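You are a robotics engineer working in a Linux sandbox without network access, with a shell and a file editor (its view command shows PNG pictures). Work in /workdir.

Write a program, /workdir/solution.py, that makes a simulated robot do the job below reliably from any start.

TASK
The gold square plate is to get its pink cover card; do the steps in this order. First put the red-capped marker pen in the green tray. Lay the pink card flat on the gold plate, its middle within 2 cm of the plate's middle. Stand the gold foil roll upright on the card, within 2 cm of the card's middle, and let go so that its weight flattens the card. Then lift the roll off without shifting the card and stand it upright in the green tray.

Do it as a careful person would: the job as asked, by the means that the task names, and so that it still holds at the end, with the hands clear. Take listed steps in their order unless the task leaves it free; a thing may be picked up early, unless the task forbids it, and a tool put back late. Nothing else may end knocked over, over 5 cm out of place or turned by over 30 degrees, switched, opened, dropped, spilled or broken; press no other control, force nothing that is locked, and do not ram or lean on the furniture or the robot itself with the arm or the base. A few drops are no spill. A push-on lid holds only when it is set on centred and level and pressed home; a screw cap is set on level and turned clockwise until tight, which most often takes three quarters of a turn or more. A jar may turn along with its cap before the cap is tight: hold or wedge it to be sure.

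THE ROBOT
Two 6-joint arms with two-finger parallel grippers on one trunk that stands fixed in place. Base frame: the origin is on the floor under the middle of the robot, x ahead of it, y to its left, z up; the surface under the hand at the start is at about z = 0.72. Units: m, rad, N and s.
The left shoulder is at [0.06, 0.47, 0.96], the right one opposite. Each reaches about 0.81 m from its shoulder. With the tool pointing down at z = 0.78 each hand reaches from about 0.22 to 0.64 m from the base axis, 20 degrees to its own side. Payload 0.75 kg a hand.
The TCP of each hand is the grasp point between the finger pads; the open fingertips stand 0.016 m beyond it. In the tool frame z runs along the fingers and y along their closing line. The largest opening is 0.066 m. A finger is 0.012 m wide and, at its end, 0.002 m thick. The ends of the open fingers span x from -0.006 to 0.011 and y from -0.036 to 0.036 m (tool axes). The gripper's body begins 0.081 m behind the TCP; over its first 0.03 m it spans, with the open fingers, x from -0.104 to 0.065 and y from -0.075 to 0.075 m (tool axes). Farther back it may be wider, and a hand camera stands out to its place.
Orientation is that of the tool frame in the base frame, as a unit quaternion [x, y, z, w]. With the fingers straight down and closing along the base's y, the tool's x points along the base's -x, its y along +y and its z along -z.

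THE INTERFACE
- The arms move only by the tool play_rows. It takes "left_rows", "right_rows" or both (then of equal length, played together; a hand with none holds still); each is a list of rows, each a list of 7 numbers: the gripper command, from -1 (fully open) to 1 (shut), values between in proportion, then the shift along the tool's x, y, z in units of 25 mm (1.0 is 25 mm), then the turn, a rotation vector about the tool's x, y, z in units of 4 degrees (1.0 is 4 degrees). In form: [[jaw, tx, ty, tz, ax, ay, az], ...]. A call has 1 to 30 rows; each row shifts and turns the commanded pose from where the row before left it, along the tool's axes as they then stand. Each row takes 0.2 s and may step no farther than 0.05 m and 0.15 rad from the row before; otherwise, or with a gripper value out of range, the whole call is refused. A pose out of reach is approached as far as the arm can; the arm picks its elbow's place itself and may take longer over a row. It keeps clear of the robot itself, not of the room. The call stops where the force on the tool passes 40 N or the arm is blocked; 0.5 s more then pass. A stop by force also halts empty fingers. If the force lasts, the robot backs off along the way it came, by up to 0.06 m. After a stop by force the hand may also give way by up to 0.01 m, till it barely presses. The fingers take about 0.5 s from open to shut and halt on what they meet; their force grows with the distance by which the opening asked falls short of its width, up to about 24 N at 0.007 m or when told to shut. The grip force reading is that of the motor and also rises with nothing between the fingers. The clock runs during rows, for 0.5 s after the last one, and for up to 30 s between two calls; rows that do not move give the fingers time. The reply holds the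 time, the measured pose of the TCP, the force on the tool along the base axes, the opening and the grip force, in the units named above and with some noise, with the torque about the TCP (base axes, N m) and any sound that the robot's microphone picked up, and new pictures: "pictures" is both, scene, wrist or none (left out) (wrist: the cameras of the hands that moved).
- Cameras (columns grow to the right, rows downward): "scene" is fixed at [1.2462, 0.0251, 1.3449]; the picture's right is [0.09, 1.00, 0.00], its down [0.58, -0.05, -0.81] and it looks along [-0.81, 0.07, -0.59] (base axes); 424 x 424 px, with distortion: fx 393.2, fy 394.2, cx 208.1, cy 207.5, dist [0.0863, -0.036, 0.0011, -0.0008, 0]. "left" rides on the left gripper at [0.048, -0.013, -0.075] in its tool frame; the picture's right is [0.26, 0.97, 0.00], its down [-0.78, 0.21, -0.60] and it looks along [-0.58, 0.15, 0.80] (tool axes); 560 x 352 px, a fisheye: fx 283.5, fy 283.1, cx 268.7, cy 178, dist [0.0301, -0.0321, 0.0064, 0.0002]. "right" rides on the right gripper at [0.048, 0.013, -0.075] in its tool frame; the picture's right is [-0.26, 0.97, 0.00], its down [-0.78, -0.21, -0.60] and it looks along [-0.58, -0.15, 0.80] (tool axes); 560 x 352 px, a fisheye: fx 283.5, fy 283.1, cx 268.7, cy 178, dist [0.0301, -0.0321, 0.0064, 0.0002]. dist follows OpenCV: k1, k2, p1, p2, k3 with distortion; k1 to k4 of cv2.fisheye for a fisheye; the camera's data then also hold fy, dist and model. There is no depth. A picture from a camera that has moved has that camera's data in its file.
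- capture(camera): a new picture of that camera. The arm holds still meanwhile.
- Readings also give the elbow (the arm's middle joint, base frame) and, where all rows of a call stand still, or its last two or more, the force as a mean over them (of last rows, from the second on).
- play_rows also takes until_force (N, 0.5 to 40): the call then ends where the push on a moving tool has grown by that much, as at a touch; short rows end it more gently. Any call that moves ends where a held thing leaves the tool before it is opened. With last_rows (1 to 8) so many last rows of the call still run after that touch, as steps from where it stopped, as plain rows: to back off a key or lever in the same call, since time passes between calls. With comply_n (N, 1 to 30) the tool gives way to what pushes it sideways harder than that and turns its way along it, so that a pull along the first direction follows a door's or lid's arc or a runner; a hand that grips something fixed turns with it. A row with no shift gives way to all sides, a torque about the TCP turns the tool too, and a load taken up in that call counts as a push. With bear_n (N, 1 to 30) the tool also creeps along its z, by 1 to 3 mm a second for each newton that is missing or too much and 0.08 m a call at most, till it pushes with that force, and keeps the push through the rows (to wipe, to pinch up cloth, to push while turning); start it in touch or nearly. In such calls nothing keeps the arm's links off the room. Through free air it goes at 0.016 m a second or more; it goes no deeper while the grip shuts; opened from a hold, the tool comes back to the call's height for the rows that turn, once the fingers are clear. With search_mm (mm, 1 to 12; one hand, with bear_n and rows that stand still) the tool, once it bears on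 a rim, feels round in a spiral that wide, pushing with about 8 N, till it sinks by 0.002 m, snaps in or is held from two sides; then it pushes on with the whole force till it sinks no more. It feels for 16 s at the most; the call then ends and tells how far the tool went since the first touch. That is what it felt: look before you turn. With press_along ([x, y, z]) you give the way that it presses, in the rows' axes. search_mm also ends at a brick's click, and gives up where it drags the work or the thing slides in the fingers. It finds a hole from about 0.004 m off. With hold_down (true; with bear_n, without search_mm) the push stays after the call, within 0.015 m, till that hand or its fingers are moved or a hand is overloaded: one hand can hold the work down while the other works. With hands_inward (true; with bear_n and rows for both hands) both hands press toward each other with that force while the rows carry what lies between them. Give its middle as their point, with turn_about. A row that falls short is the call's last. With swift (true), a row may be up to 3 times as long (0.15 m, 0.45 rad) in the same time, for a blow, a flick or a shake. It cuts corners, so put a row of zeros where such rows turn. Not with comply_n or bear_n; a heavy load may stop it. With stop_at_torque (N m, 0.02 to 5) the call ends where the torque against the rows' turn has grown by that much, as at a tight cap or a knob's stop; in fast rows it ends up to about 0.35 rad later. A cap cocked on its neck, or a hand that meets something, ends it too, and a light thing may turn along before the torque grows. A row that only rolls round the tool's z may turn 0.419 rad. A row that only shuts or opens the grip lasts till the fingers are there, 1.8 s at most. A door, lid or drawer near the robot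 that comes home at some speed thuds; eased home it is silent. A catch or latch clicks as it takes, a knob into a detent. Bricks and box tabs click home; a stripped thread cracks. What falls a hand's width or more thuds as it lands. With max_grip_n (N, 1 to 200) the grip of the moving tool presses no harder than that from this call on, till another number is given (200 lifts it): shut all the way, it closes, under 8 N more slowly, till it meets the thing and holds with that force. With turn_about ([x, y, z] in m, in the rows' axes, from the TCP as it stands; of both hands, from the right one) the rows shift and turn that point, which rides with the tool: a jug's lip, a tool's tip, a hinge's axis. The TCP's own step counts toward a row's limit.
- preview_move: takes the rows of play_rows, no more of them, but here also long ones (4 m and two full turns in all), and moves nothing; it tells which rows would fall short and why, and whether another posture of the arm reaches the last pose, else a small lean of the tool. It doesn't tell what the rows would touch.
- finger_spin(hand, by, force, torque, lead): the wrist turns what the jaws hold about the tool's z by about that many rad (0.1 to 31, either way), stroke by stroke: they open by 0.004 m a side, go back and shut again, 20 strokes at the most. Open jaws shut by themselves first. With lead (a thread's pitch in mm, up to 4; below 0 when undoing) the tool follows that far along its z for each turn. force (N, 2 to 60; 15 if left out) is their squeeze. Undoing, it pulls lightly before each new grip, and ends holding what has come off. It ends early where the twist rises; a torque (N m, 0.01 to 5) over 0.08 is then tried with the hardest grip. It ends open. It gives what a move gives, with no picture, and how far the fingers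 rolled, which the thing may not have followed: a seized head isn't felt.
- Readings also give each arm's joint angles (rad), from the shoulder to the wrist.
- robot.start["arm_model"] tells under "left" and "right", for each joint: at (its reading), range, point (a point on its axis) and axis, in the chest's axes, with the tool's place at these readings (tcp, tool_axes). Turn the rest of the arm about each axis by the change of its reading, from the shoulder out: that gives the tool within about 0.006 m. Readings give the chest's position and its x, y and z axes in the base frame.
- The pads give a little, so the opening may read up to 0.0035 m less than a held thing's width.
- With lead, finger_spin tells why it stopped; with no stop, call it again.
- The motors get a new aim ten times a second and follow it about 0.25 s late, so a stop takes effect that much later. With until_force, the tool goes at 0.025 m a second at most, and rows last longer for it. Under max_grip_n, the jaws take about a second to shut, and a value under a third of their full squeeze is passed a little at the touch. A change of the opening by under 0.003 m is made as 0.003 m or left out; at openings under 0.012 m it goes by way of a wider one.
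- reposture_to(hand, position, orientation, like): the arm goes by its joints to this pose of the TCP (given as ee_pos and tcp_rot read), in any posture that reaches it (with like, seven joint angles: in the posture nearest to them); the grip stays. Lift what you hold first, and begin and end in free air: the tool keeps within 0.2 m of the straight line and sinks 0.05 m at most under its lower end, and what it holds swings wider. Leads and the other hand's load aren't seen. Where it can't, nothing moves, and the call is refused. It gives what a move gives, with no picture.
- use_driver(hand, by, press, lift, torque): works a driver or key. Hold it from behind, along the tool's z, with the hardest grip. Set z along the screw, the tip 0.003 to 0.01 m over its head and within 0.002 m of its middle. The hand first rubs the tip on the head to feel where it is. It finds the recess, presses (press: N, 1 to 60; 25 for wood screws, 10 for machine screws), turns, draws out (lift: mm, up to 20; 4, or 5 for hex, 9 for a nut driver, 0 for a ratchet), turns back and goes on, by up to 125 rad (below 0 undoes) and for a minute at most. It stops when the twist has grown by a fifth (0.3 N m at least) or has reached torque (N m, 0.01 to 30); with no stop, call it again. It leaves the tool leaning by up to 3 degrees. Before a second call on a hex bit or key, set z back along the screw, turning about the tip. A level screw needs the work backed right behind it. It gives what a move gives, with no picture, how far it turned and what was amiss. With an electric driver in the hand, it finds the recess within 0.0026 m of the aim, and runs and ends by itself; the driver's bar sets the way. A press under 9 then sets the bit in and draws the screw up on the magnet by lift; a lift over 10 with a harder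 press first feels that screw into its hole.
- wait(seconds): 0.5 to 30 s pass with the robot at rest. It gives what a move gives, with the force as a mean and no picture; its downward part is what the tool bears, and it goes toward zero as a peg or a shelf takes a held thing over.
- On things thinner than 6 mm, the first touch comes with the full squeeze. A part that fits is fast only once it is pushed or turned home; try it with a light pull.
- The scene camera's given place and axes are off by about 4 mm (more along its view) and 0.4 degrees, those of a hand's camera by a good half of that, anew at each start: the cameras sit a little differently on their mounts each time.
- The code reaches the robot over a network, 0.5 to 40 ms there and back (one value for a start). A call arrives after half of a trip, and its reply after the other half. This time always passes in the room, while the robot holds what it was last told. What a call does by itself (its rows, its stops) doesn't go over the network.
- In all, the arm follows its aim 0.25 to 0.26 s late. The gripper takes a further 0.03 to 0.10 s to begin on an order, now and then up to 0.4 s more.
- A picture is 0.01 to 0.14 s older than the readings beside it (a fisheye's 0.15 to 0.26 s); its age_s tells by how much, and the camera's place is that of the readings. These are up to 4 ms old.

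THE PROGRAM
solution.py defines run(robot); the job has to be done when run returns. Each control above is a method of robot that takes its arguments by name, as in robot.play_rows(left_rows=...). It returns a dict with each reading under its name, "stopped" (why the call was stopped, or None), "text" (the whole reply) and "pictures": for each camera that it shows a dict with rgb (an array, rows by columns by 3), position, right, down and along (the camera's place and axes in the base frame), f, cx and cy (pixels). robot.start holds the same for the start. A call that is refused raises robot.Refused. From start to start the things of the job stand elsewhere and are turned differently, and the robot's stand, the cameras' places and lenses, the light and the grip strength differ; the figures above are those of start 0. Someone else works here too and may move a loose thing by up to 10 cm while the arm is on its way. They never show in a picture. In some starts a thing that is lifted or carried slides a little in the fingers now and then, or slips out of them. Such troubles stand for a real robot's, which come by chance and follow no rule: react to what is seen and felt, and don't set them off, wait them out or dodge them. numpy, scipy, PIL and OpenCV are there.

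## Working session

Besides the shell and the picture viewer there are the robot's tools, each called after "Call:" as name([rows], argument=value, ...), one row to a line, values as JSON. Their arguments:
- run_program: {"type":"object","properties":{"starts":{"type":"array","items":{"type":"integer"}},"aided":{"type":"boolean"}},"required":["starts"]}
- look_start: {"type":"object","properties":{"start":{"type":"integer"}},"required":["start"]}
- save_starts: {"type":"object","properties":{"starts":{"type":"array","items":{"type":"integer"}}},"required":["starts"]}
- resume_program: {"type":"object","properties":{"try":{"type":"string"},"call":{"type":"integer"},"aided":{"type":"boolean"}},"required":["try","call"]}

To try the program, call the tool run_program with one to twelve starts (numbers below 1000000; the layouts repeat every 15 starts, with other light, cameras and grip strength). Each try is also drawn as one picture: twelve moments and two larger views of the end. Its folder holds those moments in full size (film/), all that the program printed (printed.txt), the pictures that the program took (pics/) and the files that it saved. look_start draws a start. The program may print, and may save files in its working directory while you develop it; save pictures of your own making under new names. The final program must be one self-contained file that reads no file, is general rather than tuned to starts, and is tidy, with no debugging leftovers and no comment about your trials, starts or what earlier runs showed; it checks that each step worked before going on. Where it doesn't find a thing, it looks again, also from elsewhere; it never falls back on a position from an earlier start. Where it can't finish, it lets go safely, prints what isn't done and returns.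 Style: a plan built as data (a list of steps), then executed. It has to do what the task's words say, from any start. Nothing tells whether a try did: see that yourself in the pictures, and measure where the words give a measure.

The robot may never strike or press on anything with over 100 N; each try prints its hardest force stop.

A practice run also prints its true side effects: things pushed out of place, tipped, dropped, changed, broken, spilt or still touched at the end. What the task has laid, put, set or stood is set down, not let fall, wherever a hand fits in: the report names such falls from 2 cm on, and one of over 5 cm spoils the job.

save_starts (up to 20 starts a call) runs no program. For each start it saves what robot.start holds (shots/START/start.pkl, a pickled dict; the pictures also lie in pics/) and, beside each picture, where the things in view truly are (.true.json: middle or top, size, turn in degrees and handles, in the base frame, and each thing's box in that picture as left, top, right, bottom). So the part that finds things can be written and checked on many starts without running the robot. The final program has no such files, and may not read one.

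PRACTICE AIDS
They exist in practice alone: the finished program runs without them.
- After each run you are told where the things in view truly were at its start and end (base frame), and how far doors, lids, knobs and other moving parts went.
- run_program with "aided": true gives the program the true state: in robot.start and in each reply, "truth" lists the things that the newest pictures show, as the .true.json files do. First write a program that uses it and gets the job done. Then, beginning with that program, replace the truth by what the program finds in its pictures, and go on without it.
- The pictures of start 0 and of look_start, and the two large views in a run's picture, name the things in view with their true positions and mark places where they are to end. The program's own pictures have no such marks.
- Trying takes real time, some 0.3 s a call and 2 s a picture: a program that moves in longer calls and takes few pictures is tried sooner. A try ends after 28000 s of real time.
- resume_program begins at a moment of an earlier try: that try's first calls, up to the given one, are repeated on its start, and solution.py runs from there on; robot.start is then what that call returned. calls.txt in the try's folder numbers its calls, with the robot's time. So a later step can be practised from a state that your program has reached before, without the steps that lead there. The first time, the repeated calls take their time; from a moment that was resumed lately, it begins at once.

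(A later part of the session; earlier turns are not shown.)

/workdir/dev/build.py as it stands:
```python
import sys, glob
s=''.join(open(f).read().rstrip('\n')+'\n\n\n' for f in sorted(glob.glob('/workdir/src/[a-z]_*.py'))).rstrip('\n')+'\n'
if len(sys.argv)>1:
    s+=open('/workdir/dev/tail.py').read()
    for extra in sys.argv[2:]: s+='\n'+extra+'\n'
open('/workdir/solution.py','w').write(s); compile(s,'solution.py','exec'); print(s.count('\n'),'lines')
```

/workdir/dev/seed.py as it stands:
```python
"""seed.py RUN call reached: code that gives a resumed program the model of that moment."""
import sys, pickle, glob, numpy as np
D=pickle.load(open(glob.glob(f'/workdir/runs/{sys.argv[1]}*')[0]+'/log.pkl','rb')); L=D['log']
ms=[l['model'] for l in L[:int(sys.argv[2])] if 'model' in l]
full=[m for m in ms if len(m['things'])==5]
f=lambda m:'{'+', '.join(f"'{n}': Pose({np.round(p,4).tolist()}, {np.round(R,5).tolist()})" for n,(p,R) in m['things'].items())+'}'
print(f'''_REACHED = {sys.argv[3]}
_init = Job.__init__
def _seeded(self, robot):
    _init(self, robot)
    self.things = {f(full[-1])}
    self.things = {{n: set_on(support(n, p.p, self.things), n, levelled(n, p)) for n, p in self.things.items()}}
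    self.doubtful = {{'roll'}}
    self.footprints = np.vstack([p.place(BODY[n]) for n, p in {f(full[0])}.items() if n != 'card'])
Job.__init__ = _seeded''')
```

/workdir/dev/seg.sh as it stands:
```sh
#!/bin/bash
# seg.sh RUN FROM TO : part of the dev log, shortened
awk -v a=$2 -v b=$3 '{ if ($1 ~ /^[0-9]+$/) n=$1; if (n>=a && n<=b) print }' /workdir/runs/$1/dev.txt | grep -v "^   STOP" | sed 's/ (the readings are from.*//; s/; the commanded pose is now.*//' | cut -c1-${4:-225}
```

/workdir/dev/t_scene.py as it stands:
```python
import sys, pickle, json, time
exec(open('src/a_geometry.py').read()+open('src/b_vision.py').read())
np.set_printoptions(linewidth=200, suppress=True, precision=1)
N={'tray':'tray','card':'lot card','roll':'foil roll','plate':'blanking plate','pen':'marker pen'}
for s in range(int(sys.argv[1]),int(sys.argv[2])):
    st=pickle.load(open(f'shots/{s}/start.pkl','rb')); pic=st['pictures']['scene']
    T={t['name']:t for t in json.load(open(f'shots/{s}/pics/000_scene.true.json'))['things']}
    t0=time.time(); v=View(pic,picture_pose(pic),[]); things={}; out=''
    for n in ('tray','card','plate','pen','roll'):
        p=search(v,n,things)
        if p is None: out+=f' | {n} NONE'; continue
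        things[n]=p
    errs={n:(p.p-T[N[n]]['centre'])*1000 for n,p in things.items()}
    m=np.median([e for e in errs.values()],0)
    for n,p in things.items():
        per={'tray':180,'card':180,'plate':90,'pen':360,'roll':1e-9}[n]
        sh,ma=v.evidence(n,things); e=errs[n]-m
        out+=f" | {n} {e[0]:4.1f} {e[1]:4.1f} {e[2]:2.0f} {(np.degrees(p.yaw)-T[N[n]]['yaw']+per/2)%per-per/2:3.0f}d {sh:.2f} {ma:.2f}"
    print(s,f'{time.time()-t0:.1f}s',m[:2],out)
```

```bash
cd /workdir && ls shots | wc -l && (python3 dev/t_plan.py 0 15 | grep -E "layout|pen|no way" | cut -c1-170 > /tmp/plan.txt &  python3 dev/t_scene.py 0 40 | cut -c1-200; wait; cat /tmp/plan.txt)
```

```text
60
0 1.0s [5.6 4.4]  | tray  0.7  1.2  0  -0d 1.00 0.97 | card -1.5 -0.3 -0  -0d 1.00 1.00 | plate  0.0  0.4  0   0d 1.00 1.00 | pen  4.3 -1.2 -1   0d 1.00 0.94 | roll -1.7  0.0  0   0d 0.45 1.00
1 1.3s [-3.6 11.6]  | tray  0.0 -5.1  0  -1d 1.00 0.95 | card  0.6  2.3 -0   0d 1.00 1.00 | plate -1.0  0.0  0  -0d 1.00 1.00 | pen -1.3 -1.5 -0  -1d 1.00 0.87 | roll  1.6  0.6  0   0d 0.46 1.00
2 1.1s [0.4 5.9]  | tray  0.2 -3.2  0  -1d 1.00 1.00 | card -0.2  2.5 -0  -0d 1.00 1.00 | plate  1.3  0.0  0  -0d 1.00 1.00 | pen -0.9 -0.4 -1  -1d 1.00 0.89 | roll  0.0  2.5  0   0d 0.52 1.00
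3 1.5s [ 3.9 -0. ]  | tray  1.5  0.0  0   0d 1.00 1.00 | card -0.7  0.2 -0   1d 1.00 0.99 | plate  0.0 -0.0  0   1d 0.86 1.00 | pen  2.2  0.7 -1  -1d 1.00 0.95 | roll -0.5 -0.6  0   0d 0.38 1.00
4 0.9s [-1.5  8.9]  | tray  3.8 -1.5  0   1d 1.00 0.98 | card -1.1  0.0 -0   1d 1.00 0.99 | plate  1.3 -0.8  0  -0d 1.00 1.00 | pen  0.0  1.2 -1  -0d 1.00 0.90 | roll -0.7  1.0  0   0d 0.36 0.99
5 1.0s [-8.6 12.2]  | tray  3.6 -4.8  0  -0d 1.00 1.00 | card -1.2  5.5 -0  -1d 1.00 1.00 | plate -0.4  0.0  0   0d 1.00 1.00 | pen  0.5 -0.3 -0  -1d 1.00 0.95 | roll  0.0  4.9  0   0d 0.34 0.99
6 1.2s [ 7.5 -4.6]  | tray  0.0  2.7  0   0d 1.00 1.00 | card -0.7 -1.5 -0  -0d 1.00 1.00 | plate  0.0  0.0  0  -0d 1.00 1.00 | pen  2.8  0.6 -1  -0d 1.00 0.93 | roll -0.7 -0.9  0   0d 0.32 1.00
7 1.3s [-3.4  2.1]  | tray -1.9  0.1  0  -1d 1.00 1.00 | card  0.2  0.0 -0  -0d 1.00 1.00 | plate -1.7  0.2  0  -1d 1.00 1.00 | pen  0.5 -1.5 -0  -0d 1.00 0.82 | roll  0.0 -0.2  0  -0d 0.36 1.00
8 1.1s [ 3.5 -3.3]  | tray  1.7  3.1  0   1d 1.00 1.00 | card -2.9 -0.7 -0   0d 1.00 1.00 | plate  0.0  0.2  0   0d 1.00 1.00 | pen  1.1 -4.3 -1   1d 1.00 0.85 | roll -3.7  0.0  0  -0d 0.41 0.99
9 1.2s [12.3  7.5]  | tray  0.0 -1.6  0   0d 1.00 1.00 | card -0.9  0.3 -0   0d 1.00 0.99 | plate  0.3  0.0  0   1d 0.49 1.00 | pen  3.2 -0.1 -1  -0d 1.00 0.90 | roll -0.6  0.4  0  -0d 0.44 1.00
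10 1.0s [-2.7 -3.7]  | tray  0.9  3.5  0  -0d 1.00 1.00 | card -1.9 -1.0 -0   0d 1.00 0.99 | plate  0.0 -0.1  0   0d 1.00 1.00 | pen  1.1  1.9 -1   0d 1.00 0.95 | roll -2.4  0.0  0   0d 0.33 1.00
11 1.0s [-3.1  2.4]  | tray  3.2 -1.6  0   1d 1.00 0.97 | card -0.4  2.2 -0   1d 1.00 0.99 | plate  0.4  0.0  0  -1d 1.00 1.00 | pen -0.3 -3.9 -0   1d 1.00 0.82 | roll  0.0  2.2  0  -0d 0.44 1.00
12 0.8s [ 3.2 -1.1]  | tray -1.7  1.1  0  -0d 1.00 1.00 | card -0.5 -0.7 -0  -0d 1.00 0.98 | plate  0.3  0.2  0  -0d 1.00 1.00 | pen  0.4 -1.3 -1  -0d 1.00 0.86 | roll  0.0  0.0  0   0d 0.50 1.00
13 0.6s [-0.   3.3]  | tray -0.8 -2.5  0  -0d 1.00 1.00 | card  1.0  1.2 -0   0d 1.00 0.99 | plate -0.6 -0.7  0  -0d 1.00 1.00 | pen  0.0  0.1 -0   0d 1.00 0.88 | roll  1.6  0.0  0   0d 0.35 1.00
14 0.8s [-4.3  5.1]  | roll NONE | tray  2.1 -0.7  0  -1d 1.00 1.00 | card -0.1  3.2 -0  -0d 1.00 1.00 | plate  0.1  0.7  0  -0d 1.00 1.00 | pen -0.6 -0.8 -0  -1d 1.00 0.91
15 0.7s [ 8.7 -2.3]  | tray  0.0  5.0  0   0d 1.00 0.96 | card -2.8 -1.6 -0   0d 1.00 1.00 | plate  0.8  1.2  0   0d 1.00 1.00 | pen  6.3  0.0 -1   0d 1.00 0.90 | roll -3.1 -1.1  0  -0d 0.35 0.99
16 0.7s [-2. 10.]  | tray  0.6 -3.9  0  -0d 1.00 0.97 | card -0.5  2.8 -0   1d 1.00 1.00 | plate -0.3  0.0  0   0d 1.00 1.00 | pen  0.8 -1.8 -0  -1d 1.00 0.85 | roll  0.0  1.6  0  -0d 0.54 1.00
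17 0.8s [-1.8 -7.4]  | tray  2.1  0.6  0  -0d 1.00 1.00 | card -0.2 -0.2 -0  -0d 1.00 1.00 | plate  0.6  0.5  0   0d 1.00 1.00 | pen  0.0 -0.8 -0  -0d 1.00 0.89 | roll -0.4  0.0  0  -0d 0.51 1.00
18 0.6s [-1.5 -7.6]  | tray  0.7  3.7  0   0d 1.00 1.00 | card -1.8 -0.6 -0   1d 1.00 1.00 | plate  0.0  0.0  0   1d 1.00 1.00 | pen  3.3 -0.1 -1   1d 1.00 0.89 | roll -0.7  0.5  0  -0d 0.43 1.00
19 1.3s [ 0.7 -1.2]  | tray -1.0  5.2  0   0d 1.00 0.95 | card  0.9 -3.1 -0  -0d 1.00 0.99 | plate  0.0  0.0  0  -0d 1.00 1.00 | pen -0.9  0.0 -1  -1d 1.00 0.84 | roll  1.4 -2.7  0  -0d 0.43 1.00
20 0.7s [-3.8  8.8]  | tray -1.3 -1.3  0  -1d 1.00 1.00 | card  0.0  0.8 -0  -1d 1.00 1.00 | plate -2.0  0.0  0  -0d 1.00 1.00 | pen  0.2 -1.9 -1  -1d 1.00 0.94 | roll  0.5  0.2  0   0d 0.28 1.00
21 1.9s [-17.4   0.5]  | tray -0.9 -0.1  0   0d 1.00 0.98 | card  2.1  0.0 -0   0d 1.00 1.00 | plate -0.6 -0.3  0   0d 0.98 1.00 | pen  0.0  0.3 -0  -0d 1.00 0.85 | roll  2.4  0.5  0   0d 0.48 1.00
22 1.7s [5.8 2.2]  | tray -4.1 -0.7  0  -1d 1.00 1.00 | card  0.6  0.7 -0   0d 1.00 0.99 | plate -1.5  0.0  0  -1d 0.96 1.00 | pen  0.0 -0.8 -0  -1d 1.00 0.91 | roll  0.8  0.6  0   0d 0.51 1.00
23 1.4s [3.1 6.8]  | tray  0.9 -2.5  0   0d 1.00 1.00 | card  0.0  1.2 -0  -0d 1.00 1.00 | plate -0.4  0.0  0  -0d 1.00 1.00 | pen -0.8 -1.8 -1  -0d 1.00 0.89 | roll  0.1  1.0  0  -0d 0.36 1.00
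24 1.2s [-4.2 13.2]  | tray  4.6 -8.9  0   1d 1.00 1.00 | card -0.1  2.1 -0   0d 1.00 1.00 | plate -1.6  0.0  0   1d 0.97 1.00 | pen  2.2 -6.5 -0   1d 1.00 0.86 | roll  0.0  0.4  0   0d 0.62 1.00
25 1.4s [-2.3  4.8]  | tray  0.0 -4.6  0  -1d 1.00 0.97 | card  1.1  0.0 -0  -0d 1.00 1.00 | plate -1.9  0.3  0  -0d 1.00 1.00 | pen -4.3  0.3 -1  -0d 1.00 0.94 | roll  1.1 -1.2  0  -0d 0.58 1.00
26 1.3s [-7.7 -2. ]  | tray  3.8 -5.5  0   1d 1.00 1.00 | card  0.0  0.8 -0  -0d 1.00 0.99 | plate -1.6 -0.9  0  -0d 0.51 1.00 | pen -5.6  0.3 -0   0d 1.00 0.98 | roll  1.0  0.0  0   0d 0.35 1.00
27 0.8s [2.3 7. ]  | tray -2.1 -1.1  0  -1d 1.00 1.00 | card  0.0 -0.5 -0  -0d 1.00 1.00 | plate  0.1  0.0  0  -0d 1.00 1.00 | pen  0.0  2.2 -1   0d 1.00 0.97 | roll -0.4  1.1  0   0d 0.32 0.99
28 1.0s [6.3 3.3]  | tray -0.2 -2.3  0  -0d 1.00 0.99 | card  0.0  1.3 -0   0d 1.00 1.00 | plate -0.6 -0.7  0  -0d 1.00 1.00 | pen  0.2  0.0 -0  -0d 1.00 0.86 | roll  0.6  0.2  0  -0d 0.32 1.00
29 1.0s [-3.8 -3.9]  | tray  0.2 -0.8  0  -1d 1.00 1.00 | card -0.0  0.0 -0  -0d 1.00 1.00 | plate  0.0  0.3  0  -0d 1.00 1.00 | pen  1.3 -1.2 -0  -1d 1.00 0.87 | roll -0.7  0.9  0   0d 0.30 1.00
30 0.9s [ 4.9 10.7]  | tray  1.1  2.7  0  -0d 1.00 0.95 | card -1.9 -2.2 -0  -0d 1.00 0.99 | plate  0.0  0.0  0  -0d 1.00 1.00 | pen  5.1  0.8 -1  -0d 1.00 0.87 | roll -1.8 -1.9  0   0d 0.44 0.99
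31 0.8s [-12.9   6.1]  | roll NONE | tray  0.8 -2.7  0  -0d 1.00 1.00 | card  1.7  0.1 -0   0d 1.00 1.00 | plate -1.3  0.4  0  -0d 1.00 1.00 | pen -0.8 -0.1 -0   0d 1.00 0.92
32 0.9s [-7.1 -6. ]  | tray  3.5  0.0  0  -0d 1.00 0.96 | card -3.1 -0.2 -0   1d 1.00 1.00 | plate  2.0  1.1  0   1d 1.00 1.00 | pen  0.0 -1.3 -0   1d 1.00 0.97 | roll -2.3  0.4  0  -0d 0.54 0.99
33 1.0s [ 2.3 -0.6]  | tray  0.2 -1.0  0  -0d 1.00 1.00 | card -0.5  1.1 -0   1d 1.00 1.00 | plate -0.5  0.0  0   1d 1.00 1.00 | pen  1.4 -0.3 -1   0d 1.00 0.91 | roll  0.0  1.0  0   0d 0.36 1.00
34 0.9s [-1.8 -4.3]  | tray  2.7  2.4  0   0d 1.00 1.00 | card -1.2 -1.3 -0   0d 1.00 1.00 | plate  0.9  0.8  0  -0d 1.00 1.00 | pen  0.0  0.0 -1   0d 1.00 0.94 | roll -2.4 -1.1  0  -0d 0.25 1.00
35 1.1s [ 8.1 -8.5]  | tray -3.2  3.6  0   1d 1.00 1.00 | card  0.7  0.0 -0  -1d 1.00 0.99 | plate -1.3  2.3  0  -0d 1.00 1.00 | pen  1.8 -0.9 -1  -1d 1.00 0.96 | roll  0.0 -0.3  0   0d 0.34 1.00
36 1.0s [-0.7  1.6]  | tray  1.5 -3.6  0   1d 1.00 1.00 | card -0.3  2.1 -0  -1d 1.00 1.00 | plate -1.0  0.0  0   0d 1.00 1.00 | pen  0.7 -1.6 -0   0d 1.00 0.93 | roll  0.0  1.0  0   0d 0.39 1.00
37 1.9s [-4.5 -0.2]  | tray  2.2  0.0  0   0d 1.00 1.00 | card -0.6  0.7 -0   0d 1.00 1.00 | plate  1.5 -0.7  0  -0d 1.00 1.00 | pen -1.2 -2.1 -0   0d 1.00 0.88 | roll  0.0  0.6  0  -0d 0.31 1.00
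38 1.2s [-0.3  5.8]  | tray  3.7 -2.4  0   0d 1.00 1.00 | card -0.1  3.5 -0   0d 1.00 1.00 | plate  1.1  0.0  0  -0d 1.00 1.00 | pen -1.1 -1.4 -0   0d 1.00 0.88 | roll  0.0  3.1  0  -0d 0.32 1.00
39 1.0s [-3.6  8.8]  | tray  1.2 -7.3  0   0d 1.00 1.00 | card  0.0  1.7 -0  -0d 1.00 0.99 | plate -2.7  0.6  0  -0d 0.48 0.99 | pen -3.0 -1.5 -0   0d 1.00 0.89 | roll  0.7  0.0  0  -0d 0.46 1.00
layout 0
    pen        right 1.7s cost 3.8 dip 58>58 [ 1.05  1.09  0.95 -0.07  0.55  0.12] [ 0.59  1.09  0.94 -0.28  0.59  0.49] [ 0.65 -0.12  0.73]
layout 1
    pen        right 1.6s cost 2.7 dip 65>65 [ 1.    1.11  0.86  0.31  0.82 -1.16] [ 0.56  1.06  0.96  0.44  1.27 -2.39] [ 0.46 -0.1   0.73]
layout 2
    pen        right 1.0s cost 0.6 dip 78>78 [0.84 0.95 1.16 0.22 0.94 1.97] [0.37 1.05 0.94 0.2  1.05 2.04] [ 0.6  -0.22  0.73]
layout 3
    pen        right 1.1s cost 1.8 dip 65>65 [0.89 1.09 0.9  0.3  0.78 2.02] [0.42 1.02 1.05 0.22 0.67 2.25] [ 0.63 -0.18  0.73]
layout 4
    pen  relay left  2.3s cost 3.0 dip 67>67 [ 0.73  1.08  0.92 -0.44  1.04  1.42] [ 0.8   1.02  1.04  0.44  0.91 -1.28] [0.43 0.   0.73]
    pen        right 1.0s cost 0.8 dip 78>78 [ 0.88  1.03  0.98  0.11  0.94 -0.48] [ 0.52  0.72  1.61  0.09  0.61 -0.31] [ 0.49 -0.21  0.73]
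layout 5
    pen  relay left  2.5s cost 2.6 dip 78>73 [ 0.52  0.78  1.52 -0.28  0.82 -1.61] [ 0.92  1.11  0.84 -0.22  0.97 -1.57] [0.47 0.   0.73]
    pen        right 0.6s cost 0.7 dip 67>67 [ 0.9   1.02  1.05 -0.22  0.71  0.52] [ 0.45  1.    1.07 -0.16  0.69  0.35] [ 0.63 -0.22  0.73]
layout 6
    pen        right 1.0s cost 0.5 dip 90>90 [ 0.88  0.99  1.05 -0.    1.1  -0.29] [ 0.4   0.77  1.5  -0.    0.87 -0.79] [ 0.5  -0.29  0.73]
layout 7
    pen  relay left  3.1s cost 2.2 dip 78>73 [0.55 0.89 1.27 0.02 1.18 0.09] [0.74 1.04 0.98 0.27 0.94 1.36] [0.47 0.03 0.73]
    pen        right 0.8s cost 1.1 dip 67>67 [ 0.9   1.09  0.89 -0.06  0.76  0.15] [ 0.53  1.05  0.96 -0.09  0.73  0.22] [ 0.62 -0.16  0.73]
layout 8
    pen  relay left  4.8s cost 3.1 dip 78>78 [ 0.45  0.67  1.74 -0.05  0.93 -0.17] [ 0.97  0.98  1.1  -0.24  1.06 -1.53] [0.41 0.05 0.73]
    pen        right 2.1s cost 0.5 dip 67>67 [ 1.04  1.01  1.07 -0.3   0.72 -2.43] [ 0.73  0.95  1.18 -0.35  0.7  -2.32] [ 0.54 -0.1   0.73]
layout 9
    pen        left  0.7s cost 2.6 dip 58>58 [ 0.94  0.83  1.53 -0.19  1.31 -0.25] [0.71 1.12 0.89 0.38 0.65 2.46] [ 0.54 -0.02  0.73]
layout 10
    pen        right 0.6s cost 0.8 dip 78>78 [ 0.8   0.75  1.57  0.09  0.62 -0.31] [ 0.4   1.05  0.94  0.09  0.97 -0.43] [ 0.61 -0.22  0.73]
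layout 11
    pen  relay left  3.9s cost 0.8 dip 78>78 [ 0.66  0.55  2.01 -0.29  0.7   2.29] [ 0.98  0.94  1.16 -0.21  1.14  2.12] [0.38 0.06 0.73]
    pen        right 1.0s cost 1.1 dip 67>67 [ 1.02  0.98  1.12  0.01  0.63 -0.03] [ 0.72  0.81  1.47 -0.53  0.87  1.76] [ 0.48 -0.2   0.73]
layout 12
    pen        left  0.7s cost 3.5 dip 74>65 [ 1.05  0.96  1.14  0.2   1.25 -0.01] [0.64 1.08 0.91 0.09 0.72 1.86] [0.57 0.04 0.73]
layout 13
    pen  relay left  2.1s cost 2.3 dip 78>73 [ 0.7   0.8   1.47  0.11  0.68 -0.4 ] [ 0.96  1.01  1.03 -0.17  0.84  1.35] [ 0.43 -0.01  0.73]
    pen        right 0.6s cost 0.4 dip 78>78 [ 0.95  0.98  1.09 -0.17  0.91 -2.37] [ 0.63  1.    1.05 -0.17  0.95 -2.32] [ 0.55 -0.15  0.73]
layout 14
    pen        left  0.2s cost 2.2 dip 58>58 [ 0.21  0.5   2.37 -0.45  0.79 -0.22] [-0.23  0.82  1.53  0.83  0.71  1.38] [0.6  0.47 0.73]
```

```bash
cd /workdir && dev/seg.sh 038_start245 24 33 150; python3 dev/build.py dev "$(python3 dev/seed.py 038_start246 31 0)" "del PLAN[1:]"
```

```text
   25  39.0 move left to [509. 108. 809.] err [ 0.5 -1.  -5.4] [ 0.1  0.1 -0.4] w 66.0/0.0 play [ 2. -2. 42. 11.]
   26  40.4 jaw 0 -> 0.0/21.9
   26  40.4 travel 0.0s left to [466. -12. 766.] dip 65 err [ 43.  117.7  41. ] [ 19.1 -12.4   7.9] q [0.77, 0.82, 1.21, -0.3, 0.84, -1.46] w 0.0
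HARNESS dropped the pen at tilt 22
   27  41.3 jaw 12 -> 12.1/0.0
   29  48.5 travel 0.0s left to [ 310.  470. 1000.] dip 90 err [-0.2 -2.1 -0.4] [-0.3  0.1 -0.2] q [0.05, -0.3, 2.09, -0.02, 1.36, -0.01] w 12.1
   31  49.8 look 0.4s tray[-5,7,1] card[-4,15,0] roll[-4,14,1] plate[-6,11,1] pen[-6,9,0]
   32  49.8 look 0.1s tray[-5,7,1] card[-4,15,0] roll[-4,15,1] plate[-5,11,1] pen[-6,9,0]
Next: put the marker pen in the tray
no way to take the pen to its place
   33  49.8 look 0.2s tray[-5,7,1] card[-4,15,0] roll[-4,14,1] plate[-5,11,1] pen[-6,9,0]
Next: put the marker pen in the tray
no way to take the pen to its place
1783 lines
```

Call:
resume_program(try="038_start246", call=31, aided=true)

```text
start 246: the program ran to its end; ended at 84 s after 32 calls; force stops 0; side effects: none; picture: runs/039_start246/film.png
truly, at the start (base frame, m): marker pen middle [0.408, -0.048, 0.729], turned -113.0 degrees; tray middle [0.518, -0.307, 0.737], turned -97.0 degrees; lot card middle [0.67, 0.182, 0.804], turned -66.0 degrees; blanking plate middle [0.531, 0.067, 0.724], turned -131.0 degrees; foil roll middle [0.67, 0.182, 0.761], turned -66.0 degrees
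truly, at the end (base frame, m): marker pen middle [0.538, -0.292, 0.734], turned -83.0 degrees; tray middle [0.518, -0.307, 0.737], turned -97.0 degrees; lot card middle [0.67, 0.182, 0.804], turned -66.0 degrees; blanking plate middle [0.531, 0.067, 0.724], turned -131.0 degrees; foil roll middle [0.67, 0.182, 0.761], turned -66.0 degrees
30 The job is done.
```

```bash
cd /workdir && dev/seg.sh 039_start246 0 33 220; python3 dev/build.py dev "$(python3 dev/seed.py 038_start245 32 0)" "del PLAN[1:]"
```

```text
    1   0.0 look 0.3s tray[-6,-1,1] card[-3,0,0] roll[-3,0,0] plate[-4,1,1] pen[-4,0,0]
    2   0.0 look 0.2s tray[-6,-1,1] card[-3,0,0] roll[-3,0,1] plate[-4,1,1] pen[-4,0,0]
Next: put the marker pen in the tray
    3  52.9 travel 0.0s right to [ 498. -227.  843.] dip 84 err [ 2.3 -0.8  4.2] [ 0.1 -0.6 -0.2] q [0.47, 0.6, 1.42, 0.1, 1.06, -1.04] w 65.9
    5  52.9 look 0.7s tray[-6,-1,1] card[-2,0,0] roll[-4,0,0] plate[-4,0,1] pen[-4,0,0] | right off [-5.4  1.2 -0.8] [-1.9 -1.1  0.9] loc [-0.5  0.1 -0.2]
    7  52.9 look 0.6s tray[-5,-1,1] card[-2,0,0] roll[-4,0,0] plate[-4,-1,1] pen[-4,0,0] | right off [-6.1  1.5 -0.5] [-2.  -1.2  0.9] loc [-0.6  0.1 -0. ]
    9  57.0 move right to [ 498. -223.  809.] err [ 0.2 -0.1  0.4] [0.  0.2 0.1] w 40.5/0.2 play [-8. -5. 30.  9.]
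   11  57.0 look 0.4s tray[-6,0,1] card[-3,0,0] roll[-3,0,0] plate[-4,-1,1] pen[-5,1,0] | right off [-6.6  0.9 -1. ] [-2.1 -1.4  1. ] loc [-0.5 -0.3 -0.1]
   12  59.4 move right to [ 499. -217.  764.] err [-0.2  0.4 -0.6] [ 0.   0.  -0.3] w 40.5/0.0 play [-8. -5. 30.  9.]
   14  59.4 look 0.4s tray[-6,-1,1] card[-3,0,0] roll[-3,0,0] plate[-4,-1,1] pen[-5,1,0] | right off [-5.9  0.6 -0. ] [-1.9 -1.2  1.1] loc [ 0.  -0.6  0.4]
   15  61.6 jaw 0 -> 15.4/31.9
   16  63.2 move right to [ 501. -217.  789.] err [-0.5 -1.5 -3.7] [-0.5 -0.  -0.2] w 15.4/31.9 play [-6. -3. 34. 12.]
   18  63.2 look 1.4s tray[-6,-1,1] card[-3,0,0] roll[-3,0,1] plate[-3,0,1] pen![-5,0,-2] | right off [-6.5 -0.  -0.4] [-1.9 -1.1  1.1] loc [-0.4 -0.8  0.1] | slid [ 0.3 -1.1  1.7] [ 0.6 -1.9 -0.5] tilt 39
   19  67.9 travel 0.0s right to [ 531. -286.  768.] dip 76 err [0.  0.1 1.4] [0.1 0.2 0. ] q [0.44, 0.86, 1.23, -0.2, 1.16, -1.16] w 15.4
   21  67.9 look 1.2s tray[-6,-1,1] card[-3,0,0] roll[-3,0,1] plate[-4,1,1] pen![-4,0,-2] | right off [-4.6 -0.1  2.8] [-1.9 -1.4  1. ] loc [-0.5 -0.9  0.7] | slid [ 0.6 -1.4  1.9] [ 0.9 -2.7 -0.7] tilt 36
   22  70.6 move right to [ 531. -285.  755.] err [-1.   0.4 -0.3] [0.1 0.2 0.3] w 15.4/32.4 play [-8. -4. 33. 11.]
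   23  72.3 move right to [ 531. -285.  742.] err [ 1.  -0.6  1.4] [ 0.  -0.2 -0.1] w 15.7/32.4 play [-8. -4. 33. 11.]
   24  74.3 jaw 40 -> 39.4/0.1
   25  77.2 move right to [ 532. -275.  807.] err [-1.9  1.2 -6.1] [ 0.2  0.7 -0. ] w 39.4/0.0 play [-4. -6. 39.  7.]
   27  77.2 look 0.3s tray[-6,-1,1] card[-3,0,0] roll[-3,0,1] plate[-4,1,1] pen[-5,-1,-1] | right off [-5.2  0.2  2.2] [-2.2 -1.4  0.6] loc [-0.9 -0.4  0.1]
   28  82.2 travel 0.0s right to [ 310. -470. 1000.] dip 90 err [-1.7  0.7  6.5] [ 0.5 -1.5 -0.2] q [-0.02, -0.34, 2.1, 0.06, 1.36, -0.03] w 39.4
   30  83.8 look 0.2s tray[-6,-1,1] card[-3,0,0] roll[-3,0,1] plate[-4,1,1] pen[-6,0,-1]
The job is done.
1783 lines
```

Call:
resume_program(try="038_start245", call=32, aided=true)

```text
start 245: the program ran to its end; ended at 140 s after 72 calls; force stops 0; side effects: none; picture: runs/040_start245/film.png
truly, at the start (base frame, m): marker pen middle [0.506, 0.268, 0.729], turned -133.0 degrees; tray middle [0.601, -0.199, 0.737], turned -34.0 degrees; lot card middle [0.596, 0.418, 0.804], turned 143.0 degrees; blanking plate middle [0.491, 0.129, 0.724], turned 31.0 degrees; foil roll middle [0.596, 0.418, 0.761], turned 143.0 degrees
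truly, at the end (base frame, m): marker pen middle [0.565, -0.181, 0.732], turned -170.0 degrees; tray middle [0.601, -0.199, 0.737], turned -34.0 degrees; lot card middle [0.596, 0.418, 0.804], turned 143.0 degrees; blanking plate middle [0.491, 0.129, 0.724], turned 31.0 degrees; foil roll middle [0.596, 0.418, 0.761], turned 143.0 degrees
70 The job is done.
```

```bash
cd /workdir && awk 'length>120{print FILENAME": "FNR}' src/*; python3 dev/build.py dev
```

```text
1771 lines
```

Call:
run_program(starts=[300,301,302,303,304,305,306,307,308,309,310,311])

```text
start 300: the program ran to its end; ended at 285 s after 182 calls; force stops 0; side effects: none; picture: runs/041_start300/film.png
truly, at the start (base frame, m): marker pen middle [0.412, 0.123, 0.729], turned -124.0 degrees; tray middle [0.675, -0.142, 0.737], turned 137.0 degrees; lot card middle [0.684, 0.324, 0.804], turned -85.0 degrees; blanking plate middle [0.612, 0.085, 0.724], turned 34.0 degrees; foil roll middle [0.684, 0.324, 0.761], turned -85.0 degrees
truly, at the end (base frame, m): marker pen middle [0.647, -0.117, 0.733], turned -178.0 degrees; tray middle [0.674, -0.143, 0.737], turned 137.0 degrees; lot card middle [0.608, 0.081, 0.73], turned -79.0 degrees; blanking plate middle [0.612, 0.085, 0.724], turned 34.0 degrees; foil roll middle [0.703, -0.189, 0.765], turned -147.0 degrees
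144 the roll is no longer where it was
182 The job is done.

start 301: the program ran to its end; ended at 228 s after 147 calls; force stops 0; side effects: none; picture: runs/041_start301/film.png
truly, at the start (base frame, m): marker pen middle [0.362, 0.117, 0.729], turned -68.0 degrees; tray middle [0.471, -0.122, 0.737], turned -7.0 degrees; lot card middle [0.638, 0.27, 0.804], turned 158.0 degrees; blanking plate middle [0.488, 0.234, 0.724], turned -63.0 degrees; foil roll middle [0.638, 0.27, 0.761], turned 158.0 degrees
truly, at the end (base frame, m): marker pen middle [0.423, -0.117, 0.733], turned 112.0 degrees; tray middle [0.471, -0.122, 0.737], turned -7.0 degrees; lot card middle [0.491, 0.23, 0.73], turned 132.0 degrees; blanking plate middle [0.488, 0.234, 0.724], turned -63.0 degrees; foil roll middle [0.461, -0.083, 0.765], turned 106.0 degrees
14 the pen is no longer where it was
147 The job is done.

start 302: the program ran to its end; ended at 207 s after 149 calls; force stops 0; side effects: none; picture: runs/041_start302/film.png
truly, at the start (base frame, m): marker pen middle [0.404, -0.026, 0.729], turned 108.0 degrees; tray middle [0.614, -0.218, 0.737], turned 94.0 degrees; lot card middle [0.369, 0.222, 0.804], turned 66.0 degrees; blanking plate middle [0.581, 0.085, 0.724], turned 60.0 degrees; foil roll middle [0.369, 0.222, 0.761], turned 66.0 degrees
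truly, at the end (base frame, m): marker pen middle [0.599, -0.221, 0.733], turned 78.0 degrees; tray middle [0.614, -0.218, 0.737], turned 93.0 degrees; lot card middle [0.582, 0.086, 0.73], turned 96.0 degrees; blanking plate middle [0.581, 0.085, 0.724], turned 60.0 degrees; foil roll middle [0.636, -0.273, 0.765], turned 117.0 degrees
149 The job is done.

start 303: the program ran to its end; ended at 281 s after 204 calls; force stops 0; side effects: none; picture: runs/041_start303/film.png
truly, at the start (base frame, m): marker pen middle [0.432, 0.061, 0.729], turned -77.0 degrees; tray middle [0.618, -0.148, 0.737], turned -70.0 degrees; lot card middle [0.652, 0.302, 0.804], turned -34.0 degrees; blanking plate middle [0.58, 0.181, 0.724], turned 118.0 degrees; foil roll middle [0.652, 0.302, 0.761], turned -34.0 degrees
truly, at the end (base frame, m): marker pen middle [0.602, -0.114, 0.733], turned -115.0 degrees; tray middle [0.616, -0.149, 0.737], turned -70.0 degrees; lot card middle [0.58, 0.179, 0.73], turned -40.0 degrees; blanking plate middle [0.58, 0.181, 0.724], turned 118.0 degrees; foil roll middle [0.636, -0.2, 0.765], turned -98.0 degrees
15 the pen is no longer where it was
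204 The job is done.

start 304: the program ran to its end; ended at 257 s after 161 calls; force stops 0; side effects: none; picture: runs/041_start304/film.png
truly, at the start (base frame, m): marker pen middle [0.552, 0.132, 0.729], turned 28.0 degrees; tray middle [0.451, -0.213, 0.737], turned -1.0 degrees; lot card middle [0.728, 0.325, 0.804], turned -121.0 degrees; blanking plate middle [0.545, -0.017, 0.724], turned 89.0 degrees; foil roll middle [0.728, 0.325, 0.761], turned -121.0 degrees
truly, at the end (base frame, m): marker pen middle [0.464, -0.189, 0.733], turned 165.0 degrees; tray middle [0.451, -0.213, 0.737], turned -1.0 degrees; lot card middle [0.548, -0.013, 0.73], turned -162.0 degrees; blanking plate middle [0.545, -0.017, 0.724], turned 89.0 degrees; foil roll middle [0.4, -0.228, 0.765], turned 137.0 degrees
161 The job is done.

start 305: the program ran to its end; ended at 287 s after 197 calls; force stops 0; side effects: none; picture: runs/041_start305/film.png
truly, at the start (base frame, m): marker pen middle [0.506, 0.268, 0.729], turned -133.0 degrees; tray middle [0.601, -0.199, 0.737], turned -34.0 degrees; lot card middle [0.596, 0.418, 0.804], turned 143.0 degrees; blanking plate middle [0.491, 0.129, 0.724], turned 31.0 degrees; foil roll middle [0.596, 0.418, 0.761], turned 143.0 degrees
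truly, at the end (base frame, m): marker pen middle [0.632, -0.217, 0.733], turned -170.0 degrees; tray middle [0.601, -0.199, 0.737], turned -35.0 degrees; lot card middle [0.491, 0.125, 0.73], turned 115.0 degrees; blanking plate middle [0.491, 0.129, 0.724], turned 31.0 degrees; foil roll middle [0.567, -0.152, 0.765], turned 92.0 degrees
165 the roll is no longer where it was
197 The job is done.

start 306: the program ran to its end; ended at 253 s after 174 calls; force stops 4, the hardest at 40 N; side effects: none; picture: runs/041_start306/film.png
truly, at the start (base frame, m): marker pen middle [0.408, -0.048, 0.729], turned -113.0 degrees; tray middle [0.518, -0.307, 0.737], turned -97.0 degrees; lot card middle [0.67, 0.182, 0.804], turned -66.0 degrees; blanking plate middle [0.531, 0.067, 0.724], turned -131.0 degrees; foil roll middle [0.67, 0.182, 0.761], turned -66.0 degrees
truly, at the end (base frame, m): marker pen middle [0.499, -0.304, 0.733], turned -112.0 degrees; tray middle [0.518, -0.307, 0.737], turned -97.0 degrees; lot card middle [0.532, 0.07, 0.73], turned -76.0 degrees; blanking plate middle [0.531, 0.067, 0.724], turned -131.0 degrees; foil roll middle [0.529, -0.364, 0.765], turned -162.0 degrees
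124    STOP 124 stopped in row 4 (right hand): the force on the tool passed its limit at 40 N (the readings are from after the stop); the commanded pose is now the measured one
125 the right arm stopped: stopped in row 4 (right hand): the force on the tool passed its limit at 40 N (the readings are from after the stop); the commanded pose is now the measured one
126    STOP 126 stopped in row 4 (right hand): the force on the tool passed its limit at 40 N (the readings are from after the stop); the commanded pose is now the measured one
127 the right arm stopped: stopped in row 4 (right hand): the force on the tool passed its limit at 40 N (the readings are from after the stop); the commanded pose is now the measured one
128    STOP 128 stopped in row 5 (right hand): the force on the tool passed its limit at 40 N (the readings are from after the stop); the commanded pose is now the measured one
129 the right arm stopped: stopped in row 5 (right hand): the force on the tool passed its limit at 40 N (the readings are from after the stop); the commanded pose is now the measured one
130    STOP 130 stopped in row 5 (right hand): the force on the tool passed its limit at 40 N (the readings are from after the stop); the commanded pose is now the measured one
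131 the right arm stopped: stopped in row 5 (right hand): the force on the tool passed its limit at 40 N (the readings are from after the stop); the commanded pose is now the measured one
174 The job is done.

start 307: the program ran to its end; ended at 303 s after 203 calls; force stops 1, the hardest at 40 N; side effects: none; picture: runs/041_start307/film.png
truly, at the start (base frame, m): marker pen middle [0.46, 0.219, 0.729], turned 154.0 degrees; tray middle [0.633, -0.127, 0.737], turned -114.0 degrees; lot card middle [0.612, 0.315, 0.804], turned -41.0 degrees; blanking plate middle [0.633, 0.093, 0.724], turned 28.0 degrees; foil roll middle [0.612, 0.315, 0.761], turned -41.0 degrees
truly, at the end (base frame, m): marker pen middle [0.601, -0.149, 0.732], turned -97.0 degrees; tray middle [0.628, -0.129, 0.737], turned -114.0 degrees; lot card middle [0.637, 0.094, 0.73], turned -10.0 degrees; blanking plate middle [0.633, 0.093, 0.724], turned 28.0 degrees; foil roll middle [0.65, -0.18, 0.765], turned -9.0 degrees
58    STOP 58 stopped in row 6 (right hand): the force on the tool passed its limit at 40 N (the readings are from after the stop); the commanded pose is now the measured one
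59 the right arm stopped: stopped in row 6 (right hand): the force on the tool passed its limit at 40 N (the readings are from after the stop); the commanded pose is now the measured one
203 The job is done.

start 308: the program ran to its end; ended at 232 s after 159 calls; force stops 0; side effects: none; picture: runs/041_start308/film.png
truly, at the start (base frame, m): marker pen middle [0.412, 0.31, 0.729], turned 142.0 degrees; tray middle [0.55, -0.078, 0.737], turned -157.0 degrees; lot card middle [0.638, 0.343, 0.804], turned -120.0 degrees; blanking plate middle [0.465, 0.168, 0.724], turned -171.0 degrees; foil roll middle [0.638, 0.343, 0.761], turned -120.0 degrees
truly, at the end (base frame, m): marker pen middle [0.54, -0.104, 0.733], turned 8.0 degrees; tray middle [0.55, -0.078, 0.737], turned -157.0 degrees; lot card middle [0.468, 0.17, 0.73], turned -125.0 degrees; blanking plate middle [0.465, 0.168, 0.724], turned -171.0 degrees; foil roll middle [0.504, -0.062, 0.765], turned -108.0 degrees
159 The job is done.

start 309: the program ran to its end; ended at 197 s after 128 calls; force stops 0; side effects: none; picture: runs/041_start309/film.png
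truly, at the start (base frame, m): marker pen middle [0.302, 0.219, 0.729], turned -74.0 degrees; tray middle [0.57, -0.027, 0.737], turned 129.0 degrees; lot card middle [0.598, 0.38, 0.804], turned 18.0 degrees; blanking plate middle [0.493, 0.397, 0.724], turned -23.0 degrees; foil roll middle [0.598, 0.38, 0.761], turned 18.0 degrees
truly, at the end (base frame, m): marker pen middle [0.547, -0.027, 0.733], turned 115.0 degrees; tray middle [0.57, -0.027, 0.737], turned 129.0 degrees; lot card middle [0.494, 0.397, 0.73], turned 47.0 degrees; blanking plate middle [0.493, 0.397, 0.724], turned -23.0 degrees; foil roll middle [0.574, 0.019, 0.765], turned 31.0 degrees
128 The job is done.

start 310: the program ran to its end; ended at 218 s after 152 calls; force stops 0; side effects: none; picture: runs/041_start310/film.png
truly, at the start (base frame, m): marker pen middle [0.405, -0.099, 0.729], turned 60.0 degrees; tray middle [0.643, -0.22, 0.737], turned 0.0 degrees; lot card middle [0.735, 0.286, 0.804], turned 166.0 degrees; blanking plate middle [0.526, 0.122, 0.724], turned -126.0 degrees; foil roll middle [0.735, 0.286, 0.761], turned 166.0 degrees
truly, at the end (base frame, m): marker pen middle [0.611, -0.22, 0.733], turned 45.0 degrees; tray middle [0.643, -0.22, 0.737], turned 0.0 degrees; lot card middle [0.529, 0.122, 0.73], turned 141.0 degrees; blanking plate middle [0.526, 0.122, 0.724], turned -126.0 degrees; foil roll middle [0.681, -0.239, 0.765], turned 121.0 degrees
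152 The job is done.

start 311: the program ran to its end; ended at 294 s after 197 calls; force stops 0; side effects: none; picture: runs/041_start311/film.png
truly, at the start (base frame, m): marker pen middle [0.36, 0.281, 0.729], turned 81.0 degrees; tray middle [0.449, -0.201, 0.737], turned 6.0 degrees; lot card middle [0.647, 0.26, 0.804], turned -62.0 degrees; blanking plate middle [0.536, 0.241, 0.724], turned 91.0 degrees; foil roll middle [0.647, 0.26, 0.761], turned -62.0 degrees
truly, at the end (base frame, m): marker pen middle [0.486, -0.196, 0.733], turned -38.0 degrees; tray middle [0.449, -0.201, 0.737], turned 6.0 degrees; lot card middle [0.536, 0.239, 0.73], turned -73.0 degrees; blanking plate middle [0.536, 0.241, 0.724], turned 91.0 degrees; foil roll middle [0.415, -0.225, 0.765], turned 176.0 degrees
197 The job is done.
```

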